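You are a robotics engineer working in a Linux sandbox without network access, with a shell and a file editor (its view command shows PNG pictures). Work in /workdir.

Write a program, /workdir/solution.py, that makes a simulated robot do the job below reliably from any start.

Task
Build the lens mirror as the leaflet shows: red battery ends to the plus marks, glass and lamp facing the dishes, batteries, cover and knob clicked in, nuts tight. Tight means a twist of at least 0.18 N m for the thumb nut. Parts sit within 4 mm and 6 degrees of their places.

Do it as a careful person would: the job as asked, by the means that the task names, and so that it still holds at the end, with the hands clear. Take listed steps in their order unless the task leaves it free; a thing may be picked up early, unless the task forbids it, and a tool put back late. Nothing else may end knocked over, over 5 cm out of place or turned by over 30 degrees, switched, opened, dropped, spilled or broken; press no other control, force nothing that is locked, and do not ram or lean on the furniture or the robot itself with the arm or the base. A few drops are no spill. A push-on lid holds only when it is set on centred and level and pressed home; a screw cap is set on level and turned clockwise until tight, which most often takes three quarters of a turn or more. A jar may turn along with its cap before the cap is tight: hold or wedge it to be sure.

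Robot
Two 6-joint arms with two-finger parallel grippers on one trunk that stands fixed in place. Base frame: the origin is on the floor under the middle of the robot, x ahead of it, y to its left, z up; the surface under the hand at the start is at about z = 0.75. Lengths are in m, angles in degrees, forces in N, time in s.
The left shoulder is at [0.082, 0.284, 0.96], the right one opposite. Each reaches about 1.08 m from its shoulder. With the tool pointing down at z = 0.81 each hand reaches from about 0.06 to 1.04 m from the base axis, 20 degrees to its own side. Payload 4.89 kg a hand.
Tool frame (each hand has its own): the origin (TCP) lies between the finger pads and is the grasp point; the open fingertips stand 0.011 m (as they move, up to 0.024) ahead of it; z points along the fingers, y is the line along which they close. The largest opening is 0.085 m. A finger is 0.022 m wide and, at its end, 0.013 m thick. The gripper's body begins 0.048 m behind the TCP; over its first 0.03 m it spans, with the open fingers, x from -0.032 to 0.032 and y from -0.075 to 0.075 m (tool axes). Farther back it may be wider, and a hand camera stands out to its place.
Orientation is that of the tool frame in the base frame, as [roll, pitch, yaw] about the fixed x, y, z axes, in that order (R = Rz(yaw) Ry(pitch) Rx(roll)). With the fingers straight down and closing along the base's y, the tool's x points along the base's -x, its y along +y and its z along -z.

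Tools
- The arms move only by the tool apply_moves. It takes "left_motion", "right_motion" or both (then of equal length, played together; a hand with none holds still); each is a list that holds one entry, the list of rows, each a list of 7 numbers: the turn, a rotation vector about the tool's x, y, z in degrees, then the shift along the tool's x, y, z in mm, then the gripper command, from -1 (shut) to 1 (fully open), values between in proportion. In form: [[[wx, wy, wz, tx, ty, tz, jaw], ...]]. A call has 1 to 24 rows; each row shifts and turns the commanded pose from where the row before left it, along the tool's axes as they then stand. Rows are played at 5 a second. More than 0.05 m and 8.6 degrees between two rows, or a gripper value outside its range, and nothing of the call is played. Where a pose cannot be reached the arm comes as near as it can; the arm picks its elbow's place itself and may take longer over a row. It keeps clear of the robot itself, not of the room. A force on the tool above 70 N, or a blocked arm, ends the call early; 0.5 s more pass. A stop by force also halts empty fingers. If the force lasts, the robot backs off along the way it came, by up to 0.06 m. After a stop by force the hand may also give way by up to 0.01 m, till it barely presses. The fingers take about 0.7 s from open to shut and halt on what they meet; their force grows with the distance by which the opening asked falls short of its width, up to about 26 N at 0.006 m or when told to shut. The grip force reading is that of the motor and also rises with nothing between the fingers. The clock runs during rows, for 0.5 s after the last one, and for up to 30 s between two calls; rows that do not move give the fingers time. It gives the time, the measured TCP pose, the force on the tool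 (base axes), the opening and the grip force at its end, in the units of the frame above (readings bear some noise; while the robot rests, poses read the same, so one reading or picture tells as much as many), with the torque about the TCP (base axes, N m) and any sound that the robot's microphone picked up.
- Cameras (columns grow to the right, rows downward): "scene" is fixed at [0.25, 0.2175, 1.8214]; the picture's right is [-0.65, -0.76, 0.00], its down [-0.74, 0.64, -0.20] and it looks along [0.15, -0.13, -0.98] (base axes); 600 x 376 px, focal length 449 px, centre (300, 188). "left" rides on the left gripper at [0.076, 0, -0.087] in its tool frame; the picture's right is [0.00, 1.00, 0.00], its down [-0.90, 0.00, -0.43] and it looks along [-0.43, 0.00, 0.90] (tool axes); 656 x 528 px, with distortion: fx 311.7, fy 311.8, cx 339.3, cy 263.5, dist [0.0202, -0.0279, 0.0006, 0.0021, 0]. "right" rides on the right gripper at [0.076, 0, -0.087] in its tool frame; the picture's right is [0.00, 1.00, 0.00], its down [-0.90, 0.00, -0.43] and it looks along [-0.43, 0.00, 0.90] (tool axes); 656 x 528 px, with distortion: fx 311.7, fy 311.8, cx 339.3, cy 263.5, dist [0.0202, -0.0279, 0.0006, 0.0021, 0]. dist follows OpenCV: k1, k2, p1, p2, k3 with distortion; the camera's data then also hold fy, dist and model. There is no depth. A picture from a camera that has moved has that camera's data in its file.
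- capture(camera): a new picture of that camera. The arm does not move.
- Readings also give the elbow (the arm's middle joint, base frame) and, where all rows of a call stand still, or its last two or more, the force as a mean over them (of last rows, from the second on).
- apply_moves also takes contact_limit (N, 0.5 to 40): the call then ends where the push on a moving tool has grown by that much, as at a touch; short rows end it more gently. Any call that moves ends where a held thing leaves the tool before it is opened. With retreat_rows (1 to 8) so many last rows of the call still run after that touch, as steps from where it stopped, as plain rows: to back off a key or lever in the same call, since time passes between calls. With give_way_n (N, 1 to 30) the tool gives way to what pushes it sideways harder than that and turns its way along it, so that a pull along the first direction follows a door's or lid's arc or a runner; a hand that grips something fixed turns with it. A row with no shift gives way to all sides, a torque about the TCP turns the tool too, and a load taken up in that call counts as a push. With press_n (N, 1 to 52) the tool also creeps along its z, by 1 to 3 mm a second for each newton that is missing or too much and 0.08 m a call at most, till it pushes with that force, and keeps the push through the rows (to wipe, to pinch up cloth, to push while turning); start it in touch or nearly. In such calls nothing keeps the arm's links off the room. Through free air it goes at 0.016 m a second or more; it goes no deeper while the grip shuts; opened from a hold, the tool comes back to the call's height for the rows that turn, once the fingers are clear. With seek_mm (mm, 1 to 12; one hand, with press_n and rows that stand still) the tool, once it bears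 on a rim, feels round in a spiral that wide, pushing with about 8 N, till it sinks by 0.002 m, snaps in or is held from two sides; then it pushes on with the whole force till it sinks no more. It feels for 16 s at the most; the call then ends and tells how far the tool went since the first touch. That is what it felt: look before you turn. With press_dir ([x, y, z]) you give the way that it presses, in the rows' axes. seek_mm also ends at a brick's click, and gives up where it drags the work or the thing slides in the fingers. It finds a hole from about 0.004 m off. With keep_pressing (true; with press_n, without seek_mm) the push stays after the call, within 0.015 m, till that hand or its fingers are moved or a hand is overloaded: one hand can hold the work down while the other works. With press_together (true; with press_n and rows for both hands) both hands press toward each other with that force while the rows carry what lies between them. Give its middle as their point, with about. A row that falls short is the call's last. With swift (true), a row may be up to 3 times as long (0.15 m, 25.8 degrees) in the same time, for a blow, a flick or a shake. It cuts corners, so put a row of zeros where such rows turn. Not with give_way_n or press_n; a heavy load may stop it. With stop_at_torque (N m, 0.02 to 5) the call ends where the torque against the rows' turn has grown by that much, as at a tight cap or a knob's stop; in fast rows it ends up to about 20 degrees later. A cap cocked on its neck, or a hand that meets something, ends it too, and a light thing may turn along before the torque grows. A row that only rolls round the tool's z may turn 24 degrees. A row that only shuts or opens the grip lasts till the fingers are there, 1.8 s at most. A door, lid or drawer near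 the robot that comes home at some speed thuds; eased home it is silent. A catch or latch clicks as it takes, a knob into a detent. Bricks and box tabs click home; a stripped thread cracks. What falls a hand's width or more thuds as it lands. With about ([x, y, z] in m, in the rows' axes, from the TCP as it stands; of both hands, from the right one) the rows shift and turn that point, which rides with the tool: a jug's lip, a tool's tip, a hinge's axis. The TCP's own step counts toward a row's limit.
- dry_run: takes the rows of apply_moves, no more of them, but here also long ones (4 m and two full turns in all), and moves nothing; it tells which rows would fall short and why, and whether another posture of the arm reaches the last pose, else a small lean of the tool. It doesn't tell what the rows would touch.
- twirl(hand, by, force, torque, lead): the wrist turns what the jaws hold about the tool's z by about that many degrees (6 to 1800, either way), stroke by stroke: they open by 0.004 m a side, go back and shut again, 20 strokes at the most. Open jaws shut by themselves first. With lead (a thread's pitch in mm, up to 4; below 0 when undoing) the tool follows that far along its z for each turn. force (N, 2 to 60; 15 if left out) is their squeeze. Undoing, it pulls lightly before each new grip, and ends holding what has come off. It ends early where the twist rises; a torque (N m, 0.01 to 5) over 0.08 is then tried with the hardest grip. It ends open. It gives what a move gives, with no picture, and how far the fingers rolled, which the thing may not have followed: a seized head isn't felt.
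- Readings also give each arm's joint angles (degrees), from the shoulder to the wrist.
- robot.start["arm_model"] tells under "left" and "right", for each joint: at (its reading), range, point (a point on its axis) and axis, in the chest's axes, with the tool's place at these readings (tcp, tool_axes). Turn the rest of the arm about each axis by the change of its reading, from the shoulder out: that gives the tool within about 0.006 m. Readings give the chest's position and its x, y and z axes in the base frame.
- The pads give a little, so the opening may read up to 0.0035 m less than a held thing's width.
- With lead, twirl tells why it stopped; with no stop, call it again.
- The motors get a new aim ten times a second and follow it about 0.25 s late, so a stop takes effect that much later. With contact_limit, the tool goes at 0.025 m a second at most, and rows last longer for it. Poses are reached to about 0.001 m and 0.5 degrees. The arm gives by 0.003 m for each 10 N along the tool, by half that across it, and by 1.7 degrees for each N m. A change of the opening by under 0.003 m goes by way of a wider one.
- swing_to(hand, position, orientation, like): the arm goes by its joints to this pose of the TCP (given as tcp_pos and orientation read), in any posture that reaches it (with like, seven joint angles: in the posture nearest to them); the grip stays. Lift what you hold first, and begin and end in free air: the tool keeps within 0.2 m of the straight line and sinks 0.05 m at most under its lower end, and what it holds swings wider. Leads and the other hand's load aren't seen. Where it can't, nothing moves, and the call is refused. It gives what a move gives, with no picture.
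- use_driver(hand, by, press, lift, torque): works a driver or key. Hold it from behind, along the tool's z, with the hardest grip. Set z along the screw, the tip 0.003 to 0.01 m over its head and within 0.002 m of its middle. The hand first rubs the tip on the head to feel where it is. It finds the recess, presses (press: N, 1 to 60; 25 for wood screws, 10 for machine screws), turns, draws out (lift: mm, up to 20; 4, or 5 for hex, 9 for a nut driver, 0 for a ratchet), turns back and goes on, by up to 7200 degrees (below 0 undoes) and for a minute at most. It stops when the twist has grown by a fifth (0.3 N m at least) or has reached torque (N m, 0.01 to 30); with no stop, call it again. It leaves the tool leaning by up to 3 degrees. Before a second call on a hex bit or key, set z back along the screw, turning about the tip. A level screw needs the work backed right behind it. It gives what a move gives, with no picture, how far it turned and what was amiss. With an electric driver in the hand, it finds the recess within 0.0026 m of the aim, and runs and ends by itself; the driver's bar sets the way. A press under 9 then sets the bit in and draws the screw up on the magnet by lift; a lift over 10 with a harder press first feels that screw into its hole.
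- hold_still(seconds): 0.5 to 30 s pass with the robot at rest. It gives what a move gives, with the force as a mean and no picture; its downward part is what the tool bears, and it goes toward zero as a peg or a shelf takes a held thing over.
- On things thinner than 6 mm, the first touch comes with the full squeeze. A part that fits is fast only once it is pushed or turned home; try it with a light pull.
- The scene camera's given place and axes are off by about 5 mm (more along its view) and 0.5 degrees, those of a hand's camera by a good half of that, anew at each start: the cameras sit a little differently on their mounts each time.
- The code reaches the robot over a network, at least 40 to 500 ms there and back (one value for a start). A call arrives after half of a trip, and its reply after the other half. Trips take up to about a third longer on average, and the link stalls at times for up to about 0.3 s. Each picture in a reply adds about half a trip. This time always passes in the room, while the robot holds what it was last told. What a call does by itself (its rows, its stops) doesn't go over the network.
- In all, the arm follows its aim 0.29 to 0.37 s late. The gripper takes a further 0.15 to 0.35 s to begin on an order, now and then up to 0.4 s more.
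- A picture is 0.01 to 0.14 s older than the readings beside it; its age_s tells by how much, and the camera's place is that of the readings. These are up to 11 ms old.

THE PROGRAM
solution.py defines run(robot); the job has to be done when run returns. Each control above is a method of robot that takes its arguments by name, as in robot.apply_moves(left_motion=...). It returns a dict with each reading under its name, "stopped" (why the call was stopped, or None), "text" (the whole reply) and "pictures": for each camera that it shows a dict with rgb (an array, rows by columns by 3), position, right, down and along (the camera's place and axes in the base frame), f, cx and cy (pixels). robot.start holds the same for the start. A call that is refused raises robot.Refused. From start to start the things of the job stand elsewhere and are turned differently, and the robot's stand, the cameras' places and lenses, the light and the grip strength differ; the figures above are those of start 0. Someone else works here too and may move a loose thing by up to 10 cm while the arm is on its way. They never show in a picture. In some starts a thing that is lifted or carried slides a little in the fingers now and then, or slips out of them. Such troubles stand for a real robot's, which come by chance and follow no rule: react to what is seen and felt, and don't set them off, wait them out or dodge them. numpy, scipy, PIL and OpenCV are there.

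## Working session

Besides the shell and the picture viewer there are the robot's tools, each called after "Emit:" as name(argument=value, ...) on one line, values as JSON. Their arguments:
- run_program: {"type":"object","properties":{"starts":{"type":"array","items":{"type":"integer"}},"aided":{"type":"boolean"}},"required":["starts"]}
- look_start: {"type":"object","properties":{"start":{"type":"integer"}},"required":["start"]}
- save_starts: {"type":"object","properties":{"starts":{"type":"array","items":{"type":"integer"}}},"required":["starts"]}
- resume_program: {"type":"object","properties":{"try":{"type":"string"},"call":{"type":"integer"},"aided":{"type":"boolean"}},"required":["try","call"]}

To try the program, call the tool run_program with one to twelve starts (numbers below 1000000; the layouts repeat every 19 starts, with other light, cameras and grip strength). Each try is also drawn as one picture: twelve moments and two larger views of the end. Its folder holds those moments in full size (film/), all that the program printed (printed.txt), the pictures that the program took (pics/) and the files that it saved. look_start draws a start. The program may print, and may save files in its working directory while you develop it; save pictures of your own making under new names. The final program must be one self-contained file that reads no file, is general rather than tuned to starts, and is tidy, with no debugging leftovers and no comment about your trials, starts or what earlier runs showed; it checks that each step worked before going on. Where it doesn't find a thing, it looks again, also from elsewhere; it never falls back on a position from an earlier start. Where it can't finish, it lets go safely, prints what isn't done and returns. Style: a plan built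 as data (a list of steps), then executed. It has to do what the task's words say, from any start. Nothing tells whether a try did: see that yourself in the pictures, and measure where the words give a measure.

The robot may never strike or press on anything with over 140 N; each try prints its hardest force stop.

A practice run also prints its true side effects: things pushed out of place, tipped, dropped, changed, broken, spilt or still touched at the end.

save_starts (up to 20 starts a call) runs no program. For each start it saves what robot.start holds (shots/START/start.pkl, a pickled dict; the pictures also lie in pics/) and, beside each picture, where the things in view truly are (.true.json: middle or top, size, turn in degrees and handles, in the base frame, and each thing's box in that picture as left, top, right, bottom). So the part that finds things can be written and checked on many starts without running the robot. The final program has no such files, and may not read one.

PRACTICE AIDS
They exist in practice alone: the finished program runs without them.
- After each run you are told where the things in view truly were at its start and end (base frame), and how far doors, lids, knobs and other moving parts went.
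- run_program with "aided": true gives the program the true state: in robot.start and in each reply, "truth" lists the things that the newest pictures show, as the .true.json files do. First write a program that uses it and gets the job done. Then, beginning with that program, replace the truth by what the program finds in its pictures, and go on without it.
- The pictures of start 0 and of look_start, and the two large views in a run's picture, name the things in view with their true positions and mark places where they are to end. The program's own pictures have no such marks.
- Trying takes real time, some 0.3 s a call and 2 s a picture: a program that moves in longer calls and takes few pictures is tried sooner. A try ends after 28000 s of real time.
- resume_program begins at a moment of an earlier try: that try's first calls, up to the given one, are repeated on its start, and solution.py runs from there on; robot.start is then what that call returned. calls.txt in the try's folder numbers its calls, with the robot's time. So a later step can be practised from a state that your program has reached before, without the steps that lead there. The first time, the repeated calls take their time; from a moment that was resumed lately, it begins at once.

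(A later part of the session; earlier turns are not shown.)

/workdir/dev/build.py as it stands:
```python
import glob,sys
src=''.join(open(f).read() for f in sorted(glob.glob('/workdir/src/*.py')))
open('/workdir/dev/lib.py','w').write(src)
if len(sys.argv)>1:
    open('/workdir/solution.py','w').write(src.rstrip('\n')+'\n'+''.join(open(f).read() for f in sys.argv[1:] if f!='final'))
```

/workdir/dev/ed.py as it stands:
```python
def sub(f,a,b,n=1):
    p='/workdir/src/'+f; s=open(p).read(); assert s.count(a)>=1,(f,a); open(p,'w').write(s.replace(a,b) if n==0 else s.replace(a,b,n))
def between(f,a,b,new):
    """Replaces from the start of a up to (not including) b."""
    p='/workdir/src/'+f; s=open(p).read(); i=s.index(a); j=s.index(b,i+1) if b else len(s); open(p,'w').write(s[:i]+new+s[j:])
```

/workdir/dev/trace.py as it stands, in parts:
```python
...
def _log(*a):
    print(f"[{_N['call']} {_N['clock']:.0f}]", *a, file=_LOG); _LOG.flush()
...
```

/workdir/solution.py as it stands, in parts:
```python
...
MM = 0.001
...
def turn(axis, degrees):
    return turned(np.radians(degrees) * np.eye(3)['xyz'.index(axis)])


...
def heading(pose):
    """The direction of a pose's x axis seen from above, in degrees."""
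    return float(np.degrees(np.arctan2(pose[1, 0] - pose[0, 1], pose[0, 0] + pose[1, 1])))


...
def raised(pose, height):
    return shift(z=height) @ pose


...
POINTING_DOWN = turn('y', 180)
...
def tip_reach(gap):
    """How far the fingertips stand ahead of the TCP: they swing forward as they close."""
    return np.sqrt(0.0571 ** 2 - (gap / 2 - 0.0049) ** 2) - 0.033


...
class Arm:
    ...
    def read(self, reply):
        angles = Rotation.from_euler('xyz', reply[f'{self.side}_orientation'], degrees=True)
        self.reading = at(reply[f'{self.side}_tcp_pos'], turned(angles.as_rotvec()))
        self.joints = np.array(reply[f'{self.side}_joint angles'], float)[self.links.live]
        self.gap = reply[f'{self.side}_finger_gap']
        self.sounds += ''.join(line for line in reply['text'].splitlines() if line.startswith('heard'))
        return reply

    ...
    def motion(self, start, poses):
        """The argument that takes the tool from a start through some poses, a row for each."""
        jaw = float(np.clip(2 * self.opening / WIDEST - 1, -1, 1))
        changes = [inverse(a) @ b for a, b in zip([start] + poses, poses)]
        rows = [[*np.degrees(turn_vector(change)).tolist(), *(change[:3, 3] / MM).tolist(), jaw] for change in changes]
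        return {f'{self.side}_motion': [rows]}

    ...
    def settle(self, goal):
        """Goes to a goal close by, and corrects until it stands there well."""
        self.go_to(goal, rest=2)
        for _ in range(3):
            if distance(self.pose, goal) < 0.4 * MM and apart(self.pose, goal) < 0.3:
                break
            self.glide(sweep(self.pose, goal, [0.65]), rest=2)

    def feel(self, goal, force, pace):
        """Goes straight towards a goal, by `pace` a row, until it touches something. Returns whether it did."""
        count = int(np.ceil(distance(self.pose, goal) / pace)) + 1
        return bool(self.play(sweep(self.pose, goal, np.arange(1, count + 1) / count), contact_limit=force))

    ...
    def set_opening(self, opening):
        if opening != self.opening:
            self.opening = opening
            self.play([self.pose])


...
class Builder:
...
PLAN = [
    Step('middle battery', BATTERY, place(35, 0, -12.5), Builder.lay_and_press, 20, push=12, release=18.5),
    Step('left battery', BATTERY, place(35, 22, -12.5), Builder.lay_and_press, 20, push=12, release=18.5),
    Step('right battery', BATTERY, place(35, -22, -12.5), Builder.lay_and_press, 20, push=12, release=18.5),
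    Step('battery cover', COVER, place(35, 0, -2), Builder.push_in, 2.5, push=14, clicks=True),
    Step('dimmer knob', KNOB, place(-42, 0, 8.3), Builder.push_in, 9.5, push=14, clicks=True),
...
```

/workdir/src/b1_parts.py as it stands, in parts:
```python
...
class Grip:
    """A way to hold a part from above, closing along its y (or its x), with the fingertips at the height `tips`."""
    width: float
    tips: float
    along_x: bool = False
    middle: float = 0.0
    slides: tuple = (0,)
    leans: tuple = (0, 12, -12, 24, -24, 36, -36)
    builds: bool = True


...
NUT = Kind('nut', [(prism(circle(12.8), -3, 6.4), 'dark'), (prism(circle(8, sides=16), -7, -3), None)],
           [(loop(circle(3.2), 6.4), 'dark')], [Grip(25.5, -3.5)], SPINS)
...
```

```bash
cd /workdir/dev && python - <<'EOF'
from ed import *
sub('b1_parts.py','leans: tuple = (0, 12, -12, 24, -24, 36, -36)','leans: tuple = (0, 12, -12, 24, -24, 36, -36, 48, -48)')
EOF
cat > tight.py <<'EOF'
_old_screw = Builder.screw_on
def _screw(self, step):
    arm = self.grasp.arm
    part = _old_screw(self, step)
    if step.name == 'left nut':
        goal = raised(part.pose, -3.5 * MM + tip_reach(0.0255)) @ turn('z', heading(arm.pose @ POINTING_DOWN)) @ POINTING_DOWN
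        arm.settle(goal); arm.set_opening(0.0); h0 = heading(arm.pose @ POINTING_DOWN); out = []
        for k in range(12):
            r = arm.read(self.robot.apply_moves(**arm.motion(arm.pose, [arm.pose @ turn('z', 1.5)] * 4)))
            out.append((round(heading(arm.pose @ POINTING_DOWN) - h0, 1), r[arm.side + '_ft_torque'][2]))
            if abs(out[-1][1]) > 0.27: break
        _log('TIGHT', out)
        arm.set_opening(0.036); arm.feel(raised(arm.pose, 30 * MM), 15, 5 * MM)
    return part
for _s in PLAN:
    if _s.kind is NUT: _s.method = _screw
EOF
python build.py trace.py tight.py && python -c "import ast;ast.parse(open('/workdir/solution.py').read())"
```

```text
(no output)
```

Emit:
run_program(starts=[4,5,6,7,8,9,10,11,12,14,17,18], aided=true)

```text
start 4: the program ran to its end; ended at 59 s after 37 calls; force stops 0; side effects: none; picture: runs/011_start4/film.png
truly, at the start (base frame, m): grooved post middle [0.568, 0.234, 0.853], turned -90.0 degrees; lens dish middle [0.338, -0.209, 0.761], turned 118.0 degrees; grooved post middle [0.568, 0.164, 0.853], turned -90.0 degrees; lens dish middle [0.632, -0.238, 0.758], turned 42.0 degrees; round mirror middle [0.568, -0.233, 0.819], turned -90.0 degrees; lamp bar middle [0.476, -0.233, 0.763], turned -90.0 degrees; battery middle [0.583, 0.312, 0.757], turned -109.0 degrees; battery middle [0.653, 0.243, 0.757], turned 9.0 degrees; battery middle [0.439, 0.315, 0.757], turned -19.0 degrees; thumb nut middle [0.577, 0.073, 0.763], turned -85.0 degrees; thumb nut middle [0.637, -0.147, 0.757], turned 70.0 degrees; battery cover middle [0.506, 0.223, 0.764], turned 76.0 degrees; dimmer knob middle [0.336, -0.278, 0.757], turned 6.0 degrees; long peg middle [0.593, -0.485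, 0.795], turned -90.0 degrees; short peg middle [0.518, -0.5, 0.78], turned -90.0 degrees; long peg middle [0.593, -0.545, 0.795], turned -90.0 degrees
truly, at the end (base frame, m): grooved post middle [0.568, 0.234, 0.853], turned -90.0 degrees; lens dish middle [0.338, -0.209, 0.761], turned 118.0 degrees; grooved post middle [0.568, 0.164, 0.853], turned -90.0 degrees; lens dish middle [0.632, -0.238, 0.758], turned 42.0 degrees; round mirror middle [0.568, -0.233, 0.819], turned -90.0 degrees; lamp bar middle [0.476, -0.233, 0.763], turned -90.0 degrees; battery middle [0.583, 0.312, 0.757], turned -109.0 degrees; battery middle [0.653, 0.243, 0.757], turned 9.0 degrees; battery middle [0.439, 0.315, 0.757], turned -19.0 degrees; thumb nut middle [0.577, 0.073, 0.763], turned -85.0 degrees; thumb nut middle [0.637, -0.147, 0.757], turned 70.0 degrees; battery cover middle [0.506, 0.223, 0.764], turned 76.0 degrees; dimmer knob middle [0.336, -0.278, 0.757], turned 6.0 degrees; mirror foot middle [0.473, -0.021, 0.775], turned -90.0 degrees; mirror board middle [0.483, -0.021, 0.766], turned -90.0 degrees; bottle brush middle [0.478, -0.545, 0.812], turned -90.0 degrees
truly, parts that move: brown mailer right inner wall turns from 90 (shut) to 0 (open) degrees: -0 at the start, -0 to -0 on the way, -0 at the end; brown mailer right wall top turns from 90 (shut) to 0 (open) degrees: -0 at the start, -0 to -0 on the way, -0 at the end
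the left hand has no clear way back
not done: middle battery, left battery, right battery, battery cover, dimmer knob, blue dish, green dish, right post, left post, mirror, lamp bar, right nut, left nut

start 5: the program ran to its end; ended at 67 s after 37 calls; force stops 0; side effects: none; picture: runs/011_start5/film.png
truly, at the start (base frame, m): grooved post middle [0.518, 0.184, 0.853], turned -90.0 degrees; lens dish middle [0.579, -0.315, 0.761], turned 129.0 degrees; grooved post middle [0.518, 0.114, 0.853], turned -90.0 degrees; lens dish middle [0.604, -0.135, 0.758], turned -81.0 degrees; round mirror middle [0.518, -0.283, 0.819], turned -90.0 degrees; lamp bar middle [0.384, -0.247, 0.763], turned 146.0 degrees; battery middle [0.363, 0.094, 0.763], turned -103.0 degrees; battery middle [0.529, 0.01, 0.763], turned 3.0 degrees; battery middle [0.606, 0.127, 0.757], turned 68.0 degrees; thumb nut middle [0.28, 0.064, 0.757], turned -98.0 degrees; thumb nut middle [0.478, 0.274, 0.757], turned 101.0 degrees; battery cover middle [0.366, 0.28, 0.761], turned 44.0 degrees; dimmer knob middle [0.339, -0.384, 0.762], turned -163.0 degrees; long peg middle [0.543, -0.535, 0.795], turned -90.0 degrees; long peg middle [0.543, -0.595, 0.795], turned -90.0 degrees; mirror leaflet middle [0.75, -0.187, 0.883], turned -90.0 degrees
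truly, at the end (base frame, m): grooved post middle [0.518, 0.184, 0.853], turned -90.0 degrees; lens dish middle [0.579, -0.315, 0.761], turned 129.0 degrees; grooved post middle [0.518, 0.114, 0.853], turned -90.0 degrees; lens dish middle [0.604, -0.135, 0.758], turned -81.0 degrees; round mirror middle [0.518, -0.283, 0.819], turned -90.0 degrees; lamp bar middle [0.384, -0.247, 0.763], turned 146.0 degrees; battery middle [0.363, 0.094, 0.763], turned -103.0 degrees; battery middle [0.529, 0.01, 0.763], turned 3.0 degrees; battery middle [0.606, 0.127, 0.757], turned 68.0 degrees; thumb nut middle [0.28, 0.064, 0.757], turned -98.0 degrees; thumb nut middle [0.478, 0.274, 0.757], turned 101.0 degrees; battery cover middle [0.366, 0.28, 0.761], turned 44.0 degrees; dimmer knob middle [0.339, -0.384, 0.762], turned -163.0 degrees; mirror foot middle [0.423, -0.071, 0.775], turned -90.0 degrees; mirror board middle [0.433, -0.071, 0.766], turned -90.0 degrees; bottle brush middle [0.428, -0.595, 0.812], turned -90.0 degrees
truly, parts that move: brown mailer right inner wall turns from 90 (shut) to 0 (open) degrees: -0 at the start, -0 to -0 on the way, -0 at the end; brown mailer right wall top turns from 90 (shut) to 0 (open) degrees: -0 at the start, -0 to -0 on the way, -0 at the end; brown mailer right outer wall turns from 90 (shut) to 0 (open) degrees: -0 at the start, -0 to -0 on the way, -0 at the end
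the left hand has no clear way back
not done: middle battery, left battery, right battery, battery cover, dimmer knob, blue dish, green dish, right post, left post, mirror, lamp bar, right nut, left nut

start 6: the program ran to its end; ended at 54 s after 37 calls; force stops 0; side effects: none; picture: runs/011_start6/film.png
truly, at the start (base frame, m): grooved post middle [0.568, 0.184, 0.853], turned -90.0 degrees; lens dish middle [0.341, -0.042, 0.761], turned 93.0 degrees; grooved post middle [0.568, 0.114, 0.853], turned -90.0 degrees; lens dish middle [0.591, 0.035, 0.764], turned -144.0 degrees; round mirror middle [0.568, -0.283, 0.819], turned -90.0 degrees; lamp bar middle [0.456, -0.425, 0.757], turned 176.0 degrees; battery middle [0.501, 0.224, 0.763], turned 97.0 degrees; battery middle [0.502, 0.29, 0.757], turned 1.0 degrees; battery middle [0.568, -0.06, 0.763], turned 175.0 degrees; thumb nut middle [0.438, 0.232, 0.763], turned -124.0 degrees; thumb nut middle [0.635, 0.162, 0.757], turned -124.0 degrees; battery cover middle [0.622, -0.157, 0.763], turned -97.0 degrees; dimmer knob middle [0.601, -0.238, 0.763], turned 5.0 degrees; mirror leaflet middle [0.84, -0.061, 0.883], turned -99.0 degrees; wipes box middle [0.513, 0.43, 0.758], turned -95.0 degrees; mirror foot middle [0.473, -0.071, 0.775], turned -90.0 degrees
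truly, at the end (base frame, m): grooved post middle [0.568, 0.184, 0.853], turned -90.0 degrees; lens dish middle [0.341, -0.042, 0.761], turned 93.0 degrees; grooved post middle [0.568, 0.114, 0.853], turned -90.0 degrees; lens dish middle [0.591, 0.035, 0.764], turned -144.0 degrees; round mirror middle [0.568, -0.283, 0.819], turned -90.0 degrees; lamp bar middle [0.456, -0.425, 0.757], turned 176.0 degrees; battery middle [0.501, 0.224, 0.763], turned 97.0 degrees; battery middle [0.502, 0.29, 0.757], turned 1.0 degrees; battery middle [0.568, -0.06, 0.763], turned 175.0 degrees; thumb nut middle [0.438, 0.232, 0.763], turned -124.0 degrees; thumb nut middle [0.635, 0.162, 0.757], turned -124.0 degrees; battery cover middle [0.622, -0.157, 0.763], turned -97.0 degrees; dimmer knob middle [0.601, -0.238, 0.763], turned 5.0 degrees; mirror foot middle [0.473, -0.071, 0.775], turned -90.0 degrees; mirror board middle [0.483, -0.071, 0.766], turned -90.0 degrees; bottle brush middle [0.478, -0.595, 0.812], turned -90.0 degrees
truly, parts that move: brown mailer right inner wall turns from 90 (shut) to 0 (open) degrees: -0 at the start, -0 to -0 on the way, -0 at the end; brown mailer right wall top turns from 90 (shut) to 0 (open) degrees: -0 at the start, -0 to -0 on the way, -0 at the end; brown mailer right outer wall turns from 90 (shut) to 0 (open) degrees: -0 at the start, -0 to -0 on the way, -0 at the end
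the left hand has no clear way back
not done: middle battery, left battery, right battery, battery cover, dimmer knob, blue dish, green dish, right post, left post, mirror, lamp bar, right nut, left nut

start 7: the program ran to its end; ended at 1545 s after 736 calls; force stops 0; side effects: none; picture: runs/011_start7/film.png
truly, at the start (base frame, m): grooved post middle [0.568, 0.134, 0.853], turned -90.0 degrees; lens dish middle [0.329, -0.4, 0.758], turned 12.0 degrees; grooved post middle [0.568, 0.064, 0.853], turned -90.0 degrees; lens dish middle [0.34, -0.194, 0.761], turned -124.0 degrees; round mirror middle [0.568, -0.333, 0.819], turned -90.0 degrees; lamp bar middle [0.476, -0.333, 0.763], turned -90.0 degrees; battery middle [0.419, 0.208, 0.76], turned 7.0 degrees; battery middle [0.606, 0.212, 0.757], turned -108.0 degrees; battery middle [0.49, 0.168, 0.763], turned 35.0 degrees; thumb nut middle [0.441, 0.276, 0.757], turned 133.0 degrees; thumb nut middle [0.319, 0.09, 0.757], turned -122.0 degrees; battery cover middle [0.627, -0.099, 0.763], turned -62.0 degrees; dimmer knob middle [0.328, -0.258, 0.757], turned -100.0 degrees; mirror foot middle [0.473, -0.121, 0.775], turned -90.0 degrees; mirror board middle [0.483, -0.121, 0.766], turned -90.0 degrees; wipes box middle [0.513, 0.38, 0.758], turned -95.0 degrees
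truly, at the end (base frame, m): grooved post middle [0.469, -0.193, 0.857], turned 88.0 degrees; lens dish middle [0.431, -0.073, 0.786], turned 60.0 degrees; grooved post middle [0.469, -0.049, 0.857], turned -92.0 degrees; lens dish middle [0.431, -0.168, 0.786], turned -168.0 degrees; round mirror middle [0.469, -0.121, 0.859], turned -90.0 degrees; lamp bar middle [0.466, -0.121, 0.933], turned -90.0 degrees; thumb nut middle [0.469, -0.045, 0.947], turned 73.0 degrees; thumb nut middle [0.469, -0.197, 0.947], turned -162.0 degrees; battery cover middle [0.508, -0.121, 0.79], turned -90.0 degrees; dimmer knob middle [0.431, -0.121, 0.792], turned -85.0 degrees; bottle brush middle [0.478, -0.645, 0.812], turned -90.0 degrees; washed cap middle [0.411, -0.585, 0.767], turned -90.0 degrees; short peg middle [0.518, -0.6, 0.78], turned -90.0 degrees; washed cap middle [0.411, -0.645, 0.767], turned -90.0 degrees; long peg middle [0.593, -0.585, 0.795], turned -90.0 degrees; washed cap middle [0.411, -0.705, 0.767], turned -90.0 degrees
truly, parts that move: brown mailer right outer wall turns from 90 (shut) to 0 (open) degrees: -0 at the start, -0 to -0 on the way, -0 at the end; brown mailer right wall top turns from 90 (shut) to 0 (open) degrees: -0 at the start, -0 to -0 on the way, -0 at the end; brown mailer right front ear turns from 90 (shut) to 0 (open) degrees: -0 at the start, -0 to -0 on the way, -0 at the end; brown mailer right inner wall turns from 90 (shut) to 0 (open) degrees: -0 at the start, -0 to -0 on the way, -0 at the end
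done: middle battery
done: left battery
  right battery: the fingers did not get hold of the battery
  right battery: the left hand was stopped on its way (stopped in row 17 (left hand): the held thing left the tool; the commanded pose is now the measured one)
done: right battery
done: battery cover
done: dimmer knob
done: blue dish
done: green dish
done: right post
done: left post
done: mirror
done: lamp bar
done: right nut
done: left nut
the lens mirror is built

start 8: the program ran to its end; ended at 1687 s after 821 calls; force stops 1, the hardest at 72 N; side effects: none; picture: runs/011_start8/film.png
truly, at the start (base frame, m): grooved post middle [0.518, 0.284, 0.853], turned -90.0 degrees; lens dish middle [0.575, -0.246, 0.761], turned -65.0 degrees; grooved post middle [0.518, 0.214, 0.853], turned -90.0 degrees; lens dish middle [0.26, -0.112, 0.758], turned -71.0 degrees; round mirror middle [0.518, -0.183, 0.819], turned -90.0 degrees; lamp bar middle [0.441, -0.306, 0.757], turned -171.0 degrees; battery middle [0.269, 0.138, 0.757], turned 135.0 degrees; battery middle [0.277, 0.31, 0.757], turned 43.0 degrees; battery middle [0.278, -0.035, 0.757], turned 83.0 degrees; thumb nut middle [0.586, 0.096, 0.757], turned 22.0 degrees; thumb nut middle [0.345, 0.19, 0.763], turned -90.0 degrees; battery cover middle [0.451, 0.309, 0.764], turned 108.0 degrees; dimmer knob middle [0.268, -0.267, 0.757], turned -107.0 degrees; mirror leaflet middle [0.772, -0.095, 0.883], turned -105.0 degrees; mirror board middle [0.433, 0.029, 0.766], turned -90.0 degrees; long peg middle [0.543, -0.435, 0.795], turned -90.0 degrees
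truly, at the end (base frame, m): grooved post middle [0.311, -0.079, 0.766], turned 74.0 degrees; lens dish middle [0.381, 0.077, 0.786], turned -31.0 degrees; grooved post middle [0.42, 0.102, 0.857], turned -90.0 degrees; lens dish middle [0.382, -0.019, 0.786], turned -71.0 degrees; round mirror middle [0.558, 0.015, 0.762], turned -105.0 degrees; lamp bar middle [0.259, 0.011, 0.765], turned -106.0 degrees; thumb nut middle [0.224, -0.058, 0.766], turned -109.0 degrees; thumb nut middle [0.405, -0.04, 0.791], turned -99.0 degrees; battery cover middle [0.459, 0.03, 0.79], turned 90.0 degrees; dimmer knob middle [0.382, 0.029, 0.792], turned -80.0 degrees; bottle brush middle [0.428, -0.495, 0.812], turned -90.0 degrees; short peg middle [0.468, -0.54, 0.78], turned -90.0 degrees; long peg middle [0.543, -0.555, 0.795], turned -90.0 degrees; washed cap middle [0.361, -0.555, 0.767], turned -90.0 degrees; long peg middle [0.543, -0.495, 0.795], turned -90.0 degrees; washed cap middle [0.361, -0.495, 0.767], turned -90.0 degrees
truly, parts that move: brown mailer right inner wall turns from 90 (shut) to 0 (open) degrees: -0 at the start, -0 to -0 on the way, -0 at the end
done: middle battery
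done: left battery
done: right battery
done: battery cover
  dimmer knob: the right hand did not reach its aim
  dimmer knob: the right hand did not reach its aim
  dimmer knob: the right hand did not reach its aim
  dimmer knob: the right hand did not reach its aim
done: dimmer knob
done: blue dish
done: green dish
done: right post
done: left post
done: mirror
done: lamp bar
  right nut: the nut does not get tight
  right nut: the right hand was stopped on its way (stopped in row 3 (right hand): the force on the tool passed its limit at 72 N (the readings are from after the stop); the commanded pose is now the measured one)
  the nut sits awkwardly in the fingers
  right nut: the fingers did not get hold of the nut
  right nut: the nut does not get tight
  right nut: the nut is no longer where it was
  right nut: the nut does not get tight
  right nut: the nut is no longer where it was
not done: right nut, left nut

start 9: the program ran to its end; ended at 55 s after 37 calls; force stops 0; side effects: none; picture: runs/011_start9/film.png
truly, at the start (base frame, m): grooved post middle [0.518, 0.184, 0.853], turned -90.0 degrees; lens dish middle [0.62, -0.201, 0.758], turned 34.0 degrees; grooved post middle [0.518, 0.114, 0.853], turned -90.0 degrees; lens dish middle [0.58, -0.024, 0.758], turned -78.0 degrees; round mirror middle [0.518, -0.283, 0.819], turned -90.0 degrees; lamp bar middle [0.426, -0.283, 0.763], turned -90.0 degrees; battery middle [0.47, 0.053, 0.763], turned 89.0 degrees; battery middle [0.276, -0.028, 0.757], turned -89.0 degrees; battery middle [0.324, 0.26, 0.757], turned 93.0 degrees; thumb nut middle [0.317, -0.157, 0.763], turned 81.0 degrees; thumb nut middle [0.283, -0.214, 0.757], turned 150.0 degrees; battery cover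 middle [0.438, 0.229, 0.764], turned 54.0 degrees; dimmer knob middle [0.473, -0.309, 0.763], turned -36.0 degrees; long peg middle [0.543, -0.535, 0.795], turned -90.0 degrees; long peg middle [0.543, -0.595, 0.795], turned -90.0 degrees; short peg middle [0.468, -0.55, 0.78], turned -90.0 degrees
truly, at the end (base frame, m): grooved post middle [0.518, 0.184, 0.853], turned -90.0 degrees; lens dish middle [0.62, -0.201, 0.758], turned 34.0 degrees; grooved post middle [0.518, 0.114, 0.853], turned -90.0 degrees; lens dish middle [0.58, -0.024, 0.758], turned -78.0 degrees; round mirror middle [0.518, -0.283, 0.819], turned -90.0 degrees; lamp bar middle [0.426, -0.283, 0.763], turned -90.0 degrees; battery middle [0.47, 0.053, 0.763], turned 89.0 degrees; battery middle [0.276, -0.028, 0.757], turned -89.0 degrees; battery middle [0.324, 0.26, 0.757], turned 93.0 degrees; thumb nut middle [0.317, -0.157, 0.763], turned 81.0 degrees; thumb nut middle [0.283, -0.214, 0.757], turned 150.0 degrees; battery cover middle [0.438, 0.229, 0.764], turned 54.0 degrees; dimmer knob middle [0.473, -0.309, 0.763], turned -36.0 degrees; mirror foot middle [0.423, -0.071, 0.775], turned -90.0 degrees; mirror board middle [0.433, -0.071, 0.766], turned -90.0 degrees; bottle brush middle [0.428, -0.595, 0.812], turned -90.0 degrees
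truly, parts that move: brown mailer right inner wall turns from 90 (shut) to 0 (open) degrees: -0 at the start, -0 to -0 on the way, -0 at the end; brown mailer right wall top turns from 90 (shut) to 0 (open) degrees: -0 at the start, -0 to -0 on the way, -0 at the end; brown mailer right outer wall turns from 90 (shut) to 0 (open) degrees: -0 at the start, -0 to -0 on the way, -0 at the end
the left hand has no clear way back
not done: middle battery, left battery, right battery, battery cover, dimmer knob, blue dish, green dish, right post, left post, mirror, lamp bar, right nut, left nut

start 10: the program ran to its end; ended at 71 s after 37 calls; force stops 0; side effects: none; picture: runs/011_start10/film.png
truly, at the start (base frame, m): grooved post middle [0.618, 0.234, 0.853], turned -90.0 degrees; lens dish middle [0.676, -0.143, 0.761], turned 130.0 degrees; grooved post middle [0.618, 0.164, 0.853], turned -90.0 degrees; lens dish middle [0.396, -0.259, 0.762], turned 37.0 degrees; round mirror middle [0.618, -0.233, 0.819], turned -90.0 degrees; lamp bar middle [0.488, -0.238, 0.763], turned 103.0 degrees; battery middle [0.391, 0.244, 0.757], turned -178.0 degrees; battery middle [0.569, 0.21, 0.763], turned 71.0 degrees; battery middle [0.709, 0.047, 0.757], turned 34.0 degrees; thumb nut middle [0.372, 0.072, 0.757], turned 180.0 degrees; thumb nut middle [0.38, 0.16, 0.757], turned -107.0 degrees; battery cover middle [0.394, -0.087, 0.763], turned -76.0 degrees; dimmer knob middle [0.382, -0.395, 0.757], turned -164.0 degrees; wipes box middle [0.563, 0.48, 0.758], turned -95.0 degrees; long peg middle [0.643, -0.485, 0.795], turned -90.0 degrees; mirror leaflet middle [0.863, -0.095, 0.883], turned -87.0 degrees
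truly, at the end (base frame, m): grooved post middle [0.618, 0.234, 0.853], turned -90.0 degrees; lens dish middle [0.676, -0.143, 0.761], turned 130.0 degrees; grooved post middle [0.618, 0.164, 0.853], turned -90.0 degrees; lens dish middle [0.396, -0.259, 0.762], turned 37.0 degrees; round mirror middle [0.618, -0.233, 0.819], turned -90.0 degrees; lamp bar middle [0.488, -0.238, 0.763], turned 103.0 degrees; battery middle [0.391, 0.244, 0.757], turned -178.0 degrees; battery middle [0.569, 0.21, 0.763], turned 71.0 degrees; battery middle [0.709, 0.047, 0.757], turned 34.0 degrees; thumb nut middle [0.372, 0.072, 0.757], turned 180.0 degrees; thumb nut middle [0.38, 0.16, 0.757], turned -107.0 degrees; battery cover middle [0.394, -0.087, 0.763], turned -76.0 degrees; dimmer knob middle [0.382, -0.395, 0.757], turned -164.0 degrees; mirror foot middle [0.523, -0.021, 0.775], turned -90.0 degrees; mirror board middle [0.533, -0.021, 0.766], turned -90.0 degrees; mirror leaflet middle [0.863, -0.095, 0.883], turned -87.0 degrees
truly, parts that move: brown mailer right inner wall turns from 90 (shut) to 0 (open) degrees: -0 at the start, -0 to -0 on the way, -0 at the end; brown mailer right wall top turns from 90 (shut) to 0 (open) degrees: -0 at the start, -0 to -0 on the way, -0 at the end
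the left hand has no clear way back
not done: middle battery, left battery, right battery, battery cover, dimmer knob, blue dish, green dish, right post, left post, mirror, lamp bar, right nut, left nut

start 11: the program ran to its end; ended at 1557 s after 677 calls; force stops 0; side effects: none; picture: runs/011_start11/film.png
truly, at the start (base frame, m): grooved post middle [0.518, 0.234, 0.853], turned -90.0 degrees; lens dish middle [0.396, -0.263, 0.764], turned -16.0 degrees; grooved post middle [0.518, 0.164, 0.853], turned -90.0 degrees; lens dish middle [0.558, -0.072, 0.764], turned 49.0 degrees; round mirror middle [0.518, -0.233, 0.819], turned -90.0 degrees; lamp bar middle [0.459, -0.26, 0.763], turned 83.0 degrees; battery middle [0.253, 0.008, 0.757], turned 53.0 degrees; battery middle [0.328, 0.326, 0.757], turned -112.0 degrees; battery middle [0.269, 0.155, 0.757], turned 175.0 degrees; thumb nut middle [0.535, 0.32, 0.757], turned -138.0 degrees; thumb nut middle [0.314, 0.244, 0.763], turned 94.0 degrees; battery cover middle [0.656, 0.167, 0.758], turned 47.0 degrees; dimmer knob middle [0.566, -0.212, 0.762], turned 8.0 degrees; mirror leaflet middle [0.717, -0.156, 0.883], turned -93.0 degrees; wipes box middle [0.463, 0.48, 0.758], turned -95.0 degrees; mirror foot middle [0.423, -0.021, 0.775], turned -90.0 degrees
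truly, at the end (base frame, m): grooved post middle [0.419, -0.093, 0.858], turned 88.0 degrees; lens dish middle [0.381, 0.026, 0.786], turned 18.0 degrees; grooved post middle [0.419, 0.05, 0.858], turned -92.0 degrees; lens dish middle [0.381, -0.069, 0.786], turned 19.0 degrees; round mirror middle [0.418, -0.022, 0.859], turned -90.0 degrees; lamp bar middle [0.415, -0.021, 0.933], turned -90.0 degrees; thumb nut middle [0.418, 0.054, 0.947], turned 168.0 degrees; thumb nut middle [0.418, -0.098, 0.947], turned 43.0 degrees; battery cover middle [0.458, -0.022, 0.79], turned 90.0 degrees; dimmer knob middle [0.381, -0.022, 0.792], turned 38.0 degrees; bottle brush middle [0.428, -0.545, 0.812], turned -90.0 degrees; short peg middle [0.468, -0.59, 0.78], turned -90.0 degrees; short peg middle [0.468, -0.5, 0.78], turned -90.0 degrees; long peg middle [0.543, -0.545, 0.795], turned -90.0 degrees; washed cap middle [0.361, -0.545, 0.767], turned -90.0 degrees; long peg middle [0.543, -0.605, 0.795], turned -90.0 degrees
truly, parts that move: brown mailer right inner wall turns from 90 (shut) to 0 (open) degrees: -0 at the start, -0 to -0 on the way, -0 at the end
done: middle battery
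done: left battery
done: right battery
done: battery cover
done: dimmer knob
done: blue dish
done: green dish
done: right post
done: left post
done: mirror
done: lamp bar
done: right nut
done: left nut
the lens mirror is built

start 12: the program ran to its end; ended at 152 s after 61 calls; force stops 0; side effects: none; picture: runs/011_start12/film.png
truly, at the start (base frame, m): grooved post middle [0.668, 0.134, 0.853], turned -90.0 degrees; lens dish middle [0.733, -0.238, 0.758], turned 13.0 degrees; grooved post middle [0.668, 0.064, 0.853], turned -90.0 degrees; lens dish middle [0.471, -0.157, 0.764], turned -179.0 degrees; round mirror middle [0.668, -0.333, 0.819], turned -90.0 degrees; lamp bar middle [0.538, -0.392, 0.763], turned 171.0 degrees; battery middle [0.582, 0.21, 0.76], turned 170.0 degrees; battery middle [0.538, 0.208, 0.76], turned -27.0 degrees; battery middle [0.644, 0.199, 0.757], turned -98.0 degrees; thumb nut middle [0.448, -0.013, 0.76], turned 165.0 degrees; thumb nut middle [0.419, 0.183, 0.757], turned -23.0 degrees; battery cover middle [0.755, 0.016, 0.76], turned -9.0 degrees; dimmer knob middle [0.414, -0.152, 0.757], turned 122.0 degrees; wipes box middle [0.613, 0.38, 0.758], turned -95.0 degrees; lens box middle [0.508, 0.385, 0.759], turned -86.0 degrees; mirror foot middle [0.573, -0.121, 0.775], turned -90.0 degrees
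truly, at the end (base frame, m): grooved post middle [0.668, 0.134, 0.853], turned -90.0 degrees; lens dish middle [0.733, -0.238, 0.758], turned 13.0 degrees; grooved post middle [0.668, 0.064, 0.853], turned -90.0 degrees; lens dish middle [0.471, -0.157, 0.764], turned -179.0 degrees; round mirror middle [0.668, -0.333, 0.819], turned -90.0 degrees; lamp bar middle [0.538, -0.392, 0.763], turned 171.0 degrees; battery middle [0.582, 0.21, 0.76], turned 170.0 degrees; battery middle [0.538, 0.208, 0.76], turned -27.0 degrees; battery middle [0.644, 0.199, 0.757], turned -98.0 degrees; thumb nut middle [0.448, -0.013, 0.76], turned 165.0 degrees; thumb nut middle [0.419, 0.183, 0.757], turned -23.0 degrees; battery cover middle [0.755, 0.016, 0.76], turned -9.0 degrees; dimmer knob middle [0.414, -0.152, 0.757], turned 122.0 degrees; mirror foot middle [0.573, -0.121, 0.775], turned -90.0 degrees; mirror board middle [0.583, -0.121, 0.766], turned -90.0 degrees; mirror leaflet middle [0.917, -0.137, 0.883], turned -91.0 degrees
truly, parts that move: brown mailer right front ear turns from 90 (shut) to 0 (open) degrees: -0 at the start, -0 to -0 on the way, -0 at the end; brown mailer right outer wall turns from 90 (shut) to 0 (open) degrees: -0 at the start, -0 to -0 on the way, -0 at the end; brown mailer right wall top turns from 90 (shut) to 0 (open) degrees: -0 at the start, -0 to -0 on the way, -0 at the end
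  middle battery: the right hand has no clear way back
  middle battery: the right hand has no clear way back
  middle battery: the right hand has no clear way back
  middle battery: the right hand has no clear way back
  middle battery: the right hand has no clear way back
  middle battery: the right hand has no clear way back
  middle battery: the right hand has no clear way back
the right hand has no clear way back
not done: middle battery, left battery, right battery, battery cover, dimmer knob, blue dish, green dish, right post, left post, mirror, lamp bar, right nut, left nut

start 14: the program ran to its end; ended at 391 s after 195 calls; force stops 0; side effects: none; picture: runs/011_start14/film.png
truly, at the start (base frame, m): grooved post middle [0.618, 0.134, 0.853], turned -90.0 degrees; lens dish middle [0.404, -0.461, 0.758], turned 152.0 degrees; grooved post middle [0.618, 0.064, 0.853], turned -90.0 degrees; lens dish middle [0.526, -0.323, 0.764], turned 57.0 degrees; round mirror middle [0.618, -0.333, 0.819], turned -90.0 degrees; lamp bar middle [0.711, -0.299, 0.757], turned -88.0 degrees; battery middle [0.401, 0.067, 0.762], turned 98.0 degrees; battery middle [0.495, 0.117, 0.763], turned 154.0 degrees; battery middle [0.649, 0.099, 0.763], turned 3.0 degrees; thumb nut middle [0.677, -0.106, 0.757], turned -95.0 degrees; thumb nut middle [0.526, 0.224, 0.757], turned -77.0 degrees; battery cover middle [0.743, 0.114, 0.758], turned 89.0 degrees; dimmer knob middle [0.668, -0.326, 0.761], turned -132.0 degrees; long peg middle [0.643, -0.585, 0.795], turned -90.0 degrees; wipes box middle [0.563, 0.38, 0.758], turned -95.0 degrees; bottle brush middle [0.528, -0.645, 0.812], turned -90.0 degrees
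truly, at the end (base frame, m): grooved post middle [0.618, 0.134, 0.853], turned -90.0 degrees; lens dish middle [0.404, -0.461, 0.758], turned 152.0 degrees; grooved post middle [0.618, 0.064, 0.853], turned -90.0 degrees; lens dish middle [0.526, -0.323, 0.764], turned 57.0 degrees; round mirror middle [0.618, -0.333, 0.819], turned -90.0 degrees; lamp bar middle [0.711, -0.299, 0.757], turned -88.0 degrees; battery middle [0.558, -0.121, 0.771], turned -89.0 degrees; battery middle [0.558, -0.099, 0.771], turned -90.0 degrees; battery middle [0.442, -0.382, 0.763], turned 91.0 degrees; thumb nut middle [0.677, -0.106, 0.757], turned -95.0 degrees; thumb nut middle [0.526, 0.224, 0.757], turned -77.0 degrees; battery cover middle [0.743, 0.114, 0.758], turned 89.0 degrees; dimmer knob middle [0.668, -0.326, 0.761], turned -133.0 degrees; washed cap middle [0.461, -0.585, 0.767], turned -90.0 degrees; short peg middle [0.568, -0.6, 0.78], turned -90.0 degrees; bottle brush middle [0.528, -0.645, 0.812], turned -90.0 degrees
truly, parts that move: brown mailer right front ear turns from 90 (shut) to 0 (open) degrees: -0 at the start, -0 to -0 on the way, -0 at the end; brown mailer right outer wall turns from 90 (shut) to 0 (open) degrees: -0 at the start, -0 to -0 on the way, -0 at the end; brown mailer right wall top turns from 90 (shut) to 0 (open) degrees: -0 at the start, -0 to -0 on the way, -0 at the end
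done: middle battery
done: left battery
  right battery: the left hand has no clear way back
  right battery: the left hand has no clear way back
  right battery: the left hand has no clear way back
  right battery: the left hand has no clear way back
  right battery: the left hand has no clear way back
  right battery: the left hand has no clear way back
the left hand has no clear way back
not done: right battery, battery cover, dimmer knob, blue dish, green dish, right post, left post, mirror, lamp bar, right nut, left nut

start 17: the program ran to its end; ended at 1801 s after 774 calls; force stops 0; side effects: none; picture: runs/011_start17/film.png
truly, at the start (base frame, m): grooved post middle [0.618, 0.134, 0.853], turned -90.0 degrees; lens dish middle [0.386, -0.336, 0.758], turned 47.0 degrees; grooved post middle [0.618, 0.064, 0.853], turned -90.0 degrees; lens dish middle [0.423, -0.441, 0.762], turned -66.0 degrees; round mirror middle [0.618, -0.333, 0.819], turned -90.0 degrees; lamp bar middle [0.665, -0.055, 0.762], turned -104.0 degrees; battery middle [0.456, 0.03, 0.763], turned 149.0 degrees; battery middle [0.6, 0.231, 0.757], turned 69.0 degrees; battery middle [0.553, 0.015, 0.763], turned 162.0 degrees; thumb nut middle [0.362, -0.138, 0.757], turned 103.0 degrees; thumb nut middle [0.547, 0.1, 0.763], turned 62.0 degrees; battery cover middle [0.513, 0.245, 0.758], turned 118.0 degrees; dimmer knob middle [0.687, -0.287, 0.757], turned 11.0 degrees; long peg middle [0.643, -0.585, 0.795], turned -90.0 degrees; bottle brush middle [0.528, -0.645, 0.812], turned -90.0 degrees; short peg middle [0.568, -0.6, 0.78], turned -90.0 degrees
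truly, at the end (base frame, m): grooved post middle [0.519, -0.193, 0.857], turned 88.0 degrees; lens dish middle [0.482, -0.073, 0.786], turned 94.0 degrees; grooved post middle [0.519, -0.05, 0.857], turned -92.0 degrees; lens dish middle [0.482, -0.169, 0.786], turned -19.0 degrees; round mirror middle [0.519, -0.121, 0.859], turned -90.0 degrees; lamp bar middle [0.517, -0.121, 0.933], turned -89.0 degrees; thumb nut middle [0.519, -0.197, 0.947], turned 82.0 degrees; thumb nut middle [0.52, -0.046, 0.947], turned 28.0 degrees; battery cover middle [0.558, -0.121, 0.79], turned 89.0 degrees; dimmer knob middle [0.481, -0.121, 0.792], turned 26.0 degrees; bottle brush middle [0.528, -0.645, 0.812], turned -90.0 degrees; washed cap middle [0.461, -0.585, 0.767], turned -90.0 degrees; washed cap middle [0.461, -0.645, 0.767], turned -90.0 degrees; brown mailer right front ear middle [0.417, 0.578, 0.751], turned to -0.0 degrees (shut 90.0, open 0.0); brown mailer right outer wall middle [0.496, 0.567, 0.751], turned to -0.0 degrees (shut 90.0, open 0.0); short peg middle [0.568, -0.6, 0.78], turned -90.0 degrees
truly, parts that move: brown mailer right front ear turns from 90 (shut) to 0 (open) degrees: -0 at the start, -0 to -0 on the way, -0 at the end; brown mailer right outer wall turns from 90 (shut) to 0 (open) degrees: -0 at the start, -0 to -0 on the way, -0 at the end; brown mailer right wall top turns from 90 (shut) to 0 (open) degrees: -0 at the start, -0 to -0 on the way, -0 at the end; brown mailer right inner wall turns from 90 (shut) to 0 (open) degrees: -0 at the start, -0 to -0 on the way, -0 at the end
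done: middle battery
done: left battery
  right battery: the battery is no longer where it was
done: right battery
done: battery cover
done: dimmer knob
done: blue dish
done: green dish
done: right post
done: left post
  mirror: the mirror does not go in
done: mirror
done: lamp bar
done: right nut
done: left nut
the lens mirror is built

start 18: the program ran to its end; ended at 464 s after 225 calls; force stops 0; side effects: none; picture: runs/011_start18/film.png
truly, at the start (base frame, m): grooved post middle [0.568, 0.134, 0.853], turned -90.0 degrees; lens dish middle [0.358, -0.089, 0.764], turned -63.0 degrees; grooved post middle [0.568, 0.064, 0.853], turned -90.0 degrees; lens dish middle [0.343, 0.046, 0.762], turned 114.0 degrees; round mirror middle [0.568, -0.333, 0.819], turned -90.0 degrees; lamp bar middle [0.59, -0.143, 0.763], turned 78.0 degrees; battery middle [0.471, 0.164, 0.763], turned -133.0 degrees; battery middle [0.532, -0.007, 0.763], turned -84.0 degrees; battery middle [0.543, 0.241, 0.757], turned 99.0 degrees; thumb nut middle [0.693, -0.061, 0.757], turned 117.0 degrees; thumb nut middle [0.346, 0.191, 0.758], turned 169.0 degrees; battery cover middle [0.642, 0.104, 0.762], turned -137.0 degrees; dimmer knob middle [0.627, -0.347, 0.757], turned 118.0 degrees; long peg middle [0.593, -0.585, 0.795], turned -90.0 degrees; wipes box middle [0.513, 0.38, 0.758], turned -95.0 degrees; lens box middle [0.408, 0.385, 0.759], turned -86.0 degrees
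truly, at the end (base frame, m): grooved post middle [0.568, 0.134, 0.853], turned -90.0 degrees; lens dish middle [0.358, -0.089, 0.764], turned -63.0 degrees; grooved post middle [0.568, 0.064, 0.853], turned -90.0 degrees; lens dish middle [0.343, 0.046, 0.762], turned 114.0 degrees; round mirror middle [0.568, -0.333, 0.819], turned -90.0 degrees; lamp bar middle [0.59, -0.143, 0.763], turned 78.0 degrees; battery middle [0.508, -0.121, 0.771], turned -89.0 degrees; battery middle [0.453, -0.32, 0.763], turned -90.0 degrees; battery middle [0.508, -0.099, 0.771], turned -89.0 degrees; thumb nut middle [0.693, -0.061, 0.757], turned 117.0 degrees; thumb nut middle [0.346, 0.191, 0.758], turned 169.0 degrees; battery cover middle [0.642, 0.104, 0.762], turned -137.0 degrees; dimmer knob middle [0.627, -0.347, 0.757], turned 118.0 degrees; mirror foot middle [0.473, -0.121, 0.775], turned -90.0 degrees; mirror board middle [0.483, -0.121, 0.766], turned -90.0 degrees; washed cap middle [0.411, -0.585, 0.767], turned -90.0 degrees
truly, parts that move: brown mailer right outer wall turns from 90 (shut) to 0 (open) degrees: -0 at the start, -0 to -0 on the way, -0 at the end; brown mailer right wall top turns from 90 (shut) to 0 (open) degrees: -0 at the start, -0 to -0 on the way, -0 at the end; brown mailer right front ear turns from 90 (shut) to 0 (open) degrees: -0 at the start, -0 to -0 on the way, -0 at the end; brown mailer right inner wall turns from 90 (shut) to 0 (open) degrees: -0 at the start, -0 to -0 on the way, -0 at the end
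  middle battery: the left hand was stopped on its way (stopped in row 10 (left hand): the held thing left the tool; the commanded pose is now the measured one)
done: middle battery
done: left battery
  right battery: the left hand has no clear way back
  right battery: the left hand has no clear way back
  right battery: the left hand has no clear way back
  right battery: the left hand has no clear way back
  right battery: the left hand has no clear way back
  right battery: the left hand has no clear way back
the left hand has no clear way back
not done: right battery, battery cover, dimmer knob, blue dish, green dish, right post, left post, mirror, lamp bar, right nut, left nut
```

```bash
cd /workdir/runs; tail -n 12 011_start4/trace.txt | cut -c1-220; echo; grep DRY 011_start{12,14,18}/trace.txt | cut -d' ' -f3- | sed 's/row [0-9]*//g; s/short by.*//' | sort | uniq -c | sort -rn | head; echo; tail -n 30 011_start14/trace.txt | cut -c1-200 | head -8
```

```text
[23 36]    . l apply 15  [-23.7, 130.6, 230.4] [180.0, -0.1, 179.8] f [-0.1, -0.1, 0.7] tz 0.0 gap 0.085 
[24 36]    pic v006 left drift 0.32
[26 40]    . l apply 15  [-39.4, -16.1, 134.3] [179.8, 4.9, -160.2] f [-0.7, -0.1, 0.4] tz 0.02 gap 0.085 
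[27 40]    pic v007 left drift 0.54
[29 46]    . l apply 23  [-8.9, 28.0, 166.2] [179.9, -4.9, 104.9] f [-0.5, -0.5, -0.5] tz 0.01 gap 0.085 
[30 46]    pic v008 left drift 1.09
[32 51]    . l apply 15  [22.4, 20.7, 166.8] [180.0, -4.8, 39.9] f [0.5, -0.1, 0.4] tz 0.0 gap 0.085 
[33 51]    pic v009 left drift 1.84
[35 57]    . l apply 24  [56.3, -33.6, 133.4] [179.9, -39.9, 149.6] f [-1.2, 0.1, 0.5] tz -0.04 gap 0.085 
[36 58]    . l apply 4  [56.3, -33.6, 133.4] [179.9, -39.8, 149.6] f [0.0, -0.2, -1.0] tz 0.0 gap 0.085 
[37 58]    pic v010 left drift 1.05
[37 58] END pics 10 cpu 5


[180 362]   FIT battery ['v029'] 1.5 [113] [113] 1.0 [-79.9,-259.3,-10.1] [-0.0,0.5,179.9] moved [0.2,0.1,0.0] [0.0,-0.2,-0.0] est-true [1.5, 1.1, 0.4] tilt 11 yaw 91.0
[180 362]   FIT battery ['v029'] 8 [113] [112] 0.99 [-79.9,-258.8,-9.9] [3.1,0.5,180.0] moved [0.3,0.5,0.3] [-3.1,-0.2,-0.0] est-true [1.5, 1.6, 0.6] tilt 11 yaw 91.0
[180 362]   HOLD [0.7,-15.1,19.1] [-179.4,24.0,-89.5] frame [523.6,-120.6,784.5] [-0.0,0.0,-0.1]
[181 364]    . l apply 3  [-80.6, -244.5, 7.9] [-179.4, 24.3, 90.4] f [-0.6, -0.3, 0.2] tz -0.04 gap 0.0497 
[182 365]    . l apply 3  [-80.5, -244.6, 9.2] [-179.1, 23.9, 90.5] f [0.5, 0.8, -0.9] tz -0.03 gap 0.0497 
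[183 366]    . l apply 3  [-81.2, -245.1, 9.0] [-179.1, 23.9, 90.5] f [0.5, -0.5, -0.7] tz -0.04 gap 0.0497 
[184 368]    . l apply 3  [-81.4, -245.0, 7.7] [-179.4, 24.3, 90.4] f [-1.1, 0.0, 0.0] tz -0.02 gap 0.0497 
[185 370]    . l apply 8 {'contact_limit': 3} [-81.2, -245.3, -1.2] [-179.4, 24.3, 90.4] f [0.5, -0.1, 0.2] tz -0.03 gap 0.0497 ['stopped in row 8 (left hand): TOUCH']
```

```bash
cd /workdir/runs && awk '/STEP right nut/{p++} p==1' 011_start8/trace.txt | sed -e 's/moved \[[^]]*\] \[[^]]*\]//' | cut -c1-250 | grep -v "pic \|apply 2  \|apply 3  " | head -40; grep TIGHT 011_start*/trace.txt
```

```text
[615 1125] STEP right nut
[616 1134]    . l apply 1  [-4.1, 530.4, 319.2] [179.7, -0.1, 179.9] f [0.3, 0.2, -0.3] tz 0.01 gap 0.0376 
[618 1140]    . r apply 24  [4.5, -512.6, 320.1] [180.0, 0.2, -156.7] f [0.1, 0.0, 0.4] tz 0.0 gap 0.0851 
[619 1142]    . r apply 4  [-5.2, -588.6, 320.0] [-179.9, 0.2, -180.0] f [0.7, -1.1, -0.4] tz -0.01 gap 0.0851 
[621 1148]    . l apply 24  [164.5, 67.5, 39.1] [-179.8, -1.4, -179.5] f [0.6, -0.1, -0.5] tz 0.01 gap 0.0376 
[622 1149]  GRASP left True part [162.5,66.7,-26.3] [-0.2,1.6,0.6] hold [-0.0,0.0,20.1] [180.0,0.0,180.0] 0.0375 7.2
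[623 1149]   FIT nut ['v082'] 2 [77] [71] 0.92 [162.5,66.8,-26.3] [0.0,1.1,0.6]  est-true [-0.2, 0.2, -0.1] tilt 0 yaw 22.0
[628 1158]    . l apply 12 {'contact_limit': 6} [162.9, 66.8, -6.4] [179.7, -1.5, -179.4] f [0.1, 0.0, 1.3] tz 0.03 gap 0.0376 
[633 1165]    . l apply 1  [162.7, 66.7, -5.6] [-179.9, -1.5, -179.0] f [0.4, -0.5, -0.4] tz 0.0 gap 0.0254 
[634 1167]    . l apply 7 {'contact_limit': 15} [162.6, 66.8, 24.6] [-179.9, -1.5, -179.0] f [0.0, -0.5, -0.5] tz 0.02 gap 0.0254 
[636 1172]    . l apply 18  [-5.5, -75.5, 213.1] [179.9, 0.1, 164.8] f [0.1, -0.1, 1.2] tz 0.01 gap 0.0254 
[637 1172]   FIT nut ['v083'] 1.5 [73] [65] 0.89 [-5.4,-75.0,192.9] [0.2,-0.2,-15.3]  est-true [-0.0, 0.4, 0.1] tilt 2 yaw 6.0
[637 1172]   FIT nut ['v083'] 8 [74] [67] 0.91 [-5.7,-74.9,193.3] [0.2,0.0,-15.3]  est-true [-0.3, 0.5, 0.5] tilt 2 yaw 6.0
[637 1172]   HOLD [0.0,-0.3,20.6] [-180.0,-0.1,180.0] frame [424.3,29.7,784.1] [-0.0,0.0,0.1]
[638 1174]    . l apply 5  [-3.9, -76.0, 197.8] [-179.7, 0.1, 164.2] f [-0.4, -0.4, 0.8] tz 0.02 gap 0.0254 
[640 1175]   FIT nut ['v084'] 1.5 [74] [56] 0.76 [-3.7,-75.5,177.3] [0.3,-0.1,-15.3]  est-true [-0.3, -0.1, 0.5] tilt 2 yaw 6.0
[640 1175]   FIT nut ['v084'] 8 [74] [57] 0.77 [-4.0,-75.4,177.6] [0.3,0.2,-15.3]  est-true [-0.6, -0.0, 0.8] tilt 2 yaw 6.0
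[640 1175]   HOLD [0.1,-0.5,20.5] [-179.9,-0.1,180.0] frame [424.5,29.6,784.1] [0.0,0.0,0.1]
[644 1182]    . l apply 11 {'contact_limit': 2.5} [-3.9, -75.1, 195.2] [180.0, -0.1, 164.8] f [0.4, -0.5, -0.6] tz 0.0 gap 0.0254 ['stopped in row 7 (left hand): TOUCH']
[645 1184]    . l apply 6 {'press_n': 5} [-3.3, -75.5, 190.3] [-179.6, -0.1, 164.8] f [-0.3, -2.0, 6.3] tz 0.04 gap 0.0254 
[645 1184]   height 0.53
[645 1184]   height 0.53
[646 1186]    . l apply 1  [-3.3, -75.6, 190.4] [-179.7, -0.2, 164.8] f [0.4, -0.4, 0.1] tz -0.01 gap 0.0354 
[651 1244]    . l twirl 0 {'hand': 'left', 'by': 720, 'lead': 1.0, 'torque': 0.28} [-4.5, -76.0, 188.7] [179.2, 0.7, 164.8] f [0.1, 0.6, 0.2] tz 0.01 gap 0.0385 ['fingers rolled: 720.0', 'strokes: 6']
[651 1244] {'stopped': None, 'clock': 1243.7, 'fingers rolled': 720.0, 'strokes': 6, 'pictures': {}}
[655 1301]    . l twirl 0 {'hand': 'left', 'by': 720, 'lead': 1.0, 'torque': 0.28} [-5.2, -76.2, 186.9] [179.3, 0.2, 164.8] f [-0.1, -0.5, 0.3] tz 0.01 gap 0.0385 ['fingers rolled: 720.0', 'strokes: 6']
[660 1358]    . l twirl 0 {'hand': 'left', 'by': 720, 'lead': 1.0, 'torque': 0.28} [-4.7, -76.0, 185.1] [179.2, 0.0, 7.9] f [0.9, 0.0, -0.6] tz 0.01 gap 0.0385 ['fingers rolled: 680.0', 'strokes: 6', 'stopped: it turns too hard, or the strokes slip, 
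[661 1360]    . l apply 7 {'contact_limit': 15} [-4.7, -75.6, 216.0] [179.2, 0.0, 7.9] f [0.2, -1.5, 0.5] tz 0.02 gap 0.0385 
[661 1360] TROUBLE <run_path>.Trouble: the nut does not get tight
011_start11/trace.txt:[664 1535] TIGHT [(-1.0, 0.18), (-2.2, 0.19), (-3.9, 0.17), (-5.4, 0.22), (-7.0, 0.27), (-8.3, 0.31)]
011_start17/trace.txt:[760 1778] TIGHT [(-1.2, 0.18), (-2.8, 0.15), (-4.0, 0.15), (-5.7, 0.18), (-7.2, 0.19), (-8.5, 0.15), (-10.4, 0.15), (-11.7, 0.16), (-13.0, 0.19), (-14.9, 0.13), (-16.2, 0.15), (-17.5, 0.18)]
011_start7/trace.txt:[722 1524] TIGHT [(-1.1, 0.18), (-2.6, 0.2), (-4.2, 0.22), (-5.4, 0.21), (-7.1, 0.2), (-8.5, 0.21), (-10.1, 0.26), (348.4, 0.27), (346.8, 0.31)]
```

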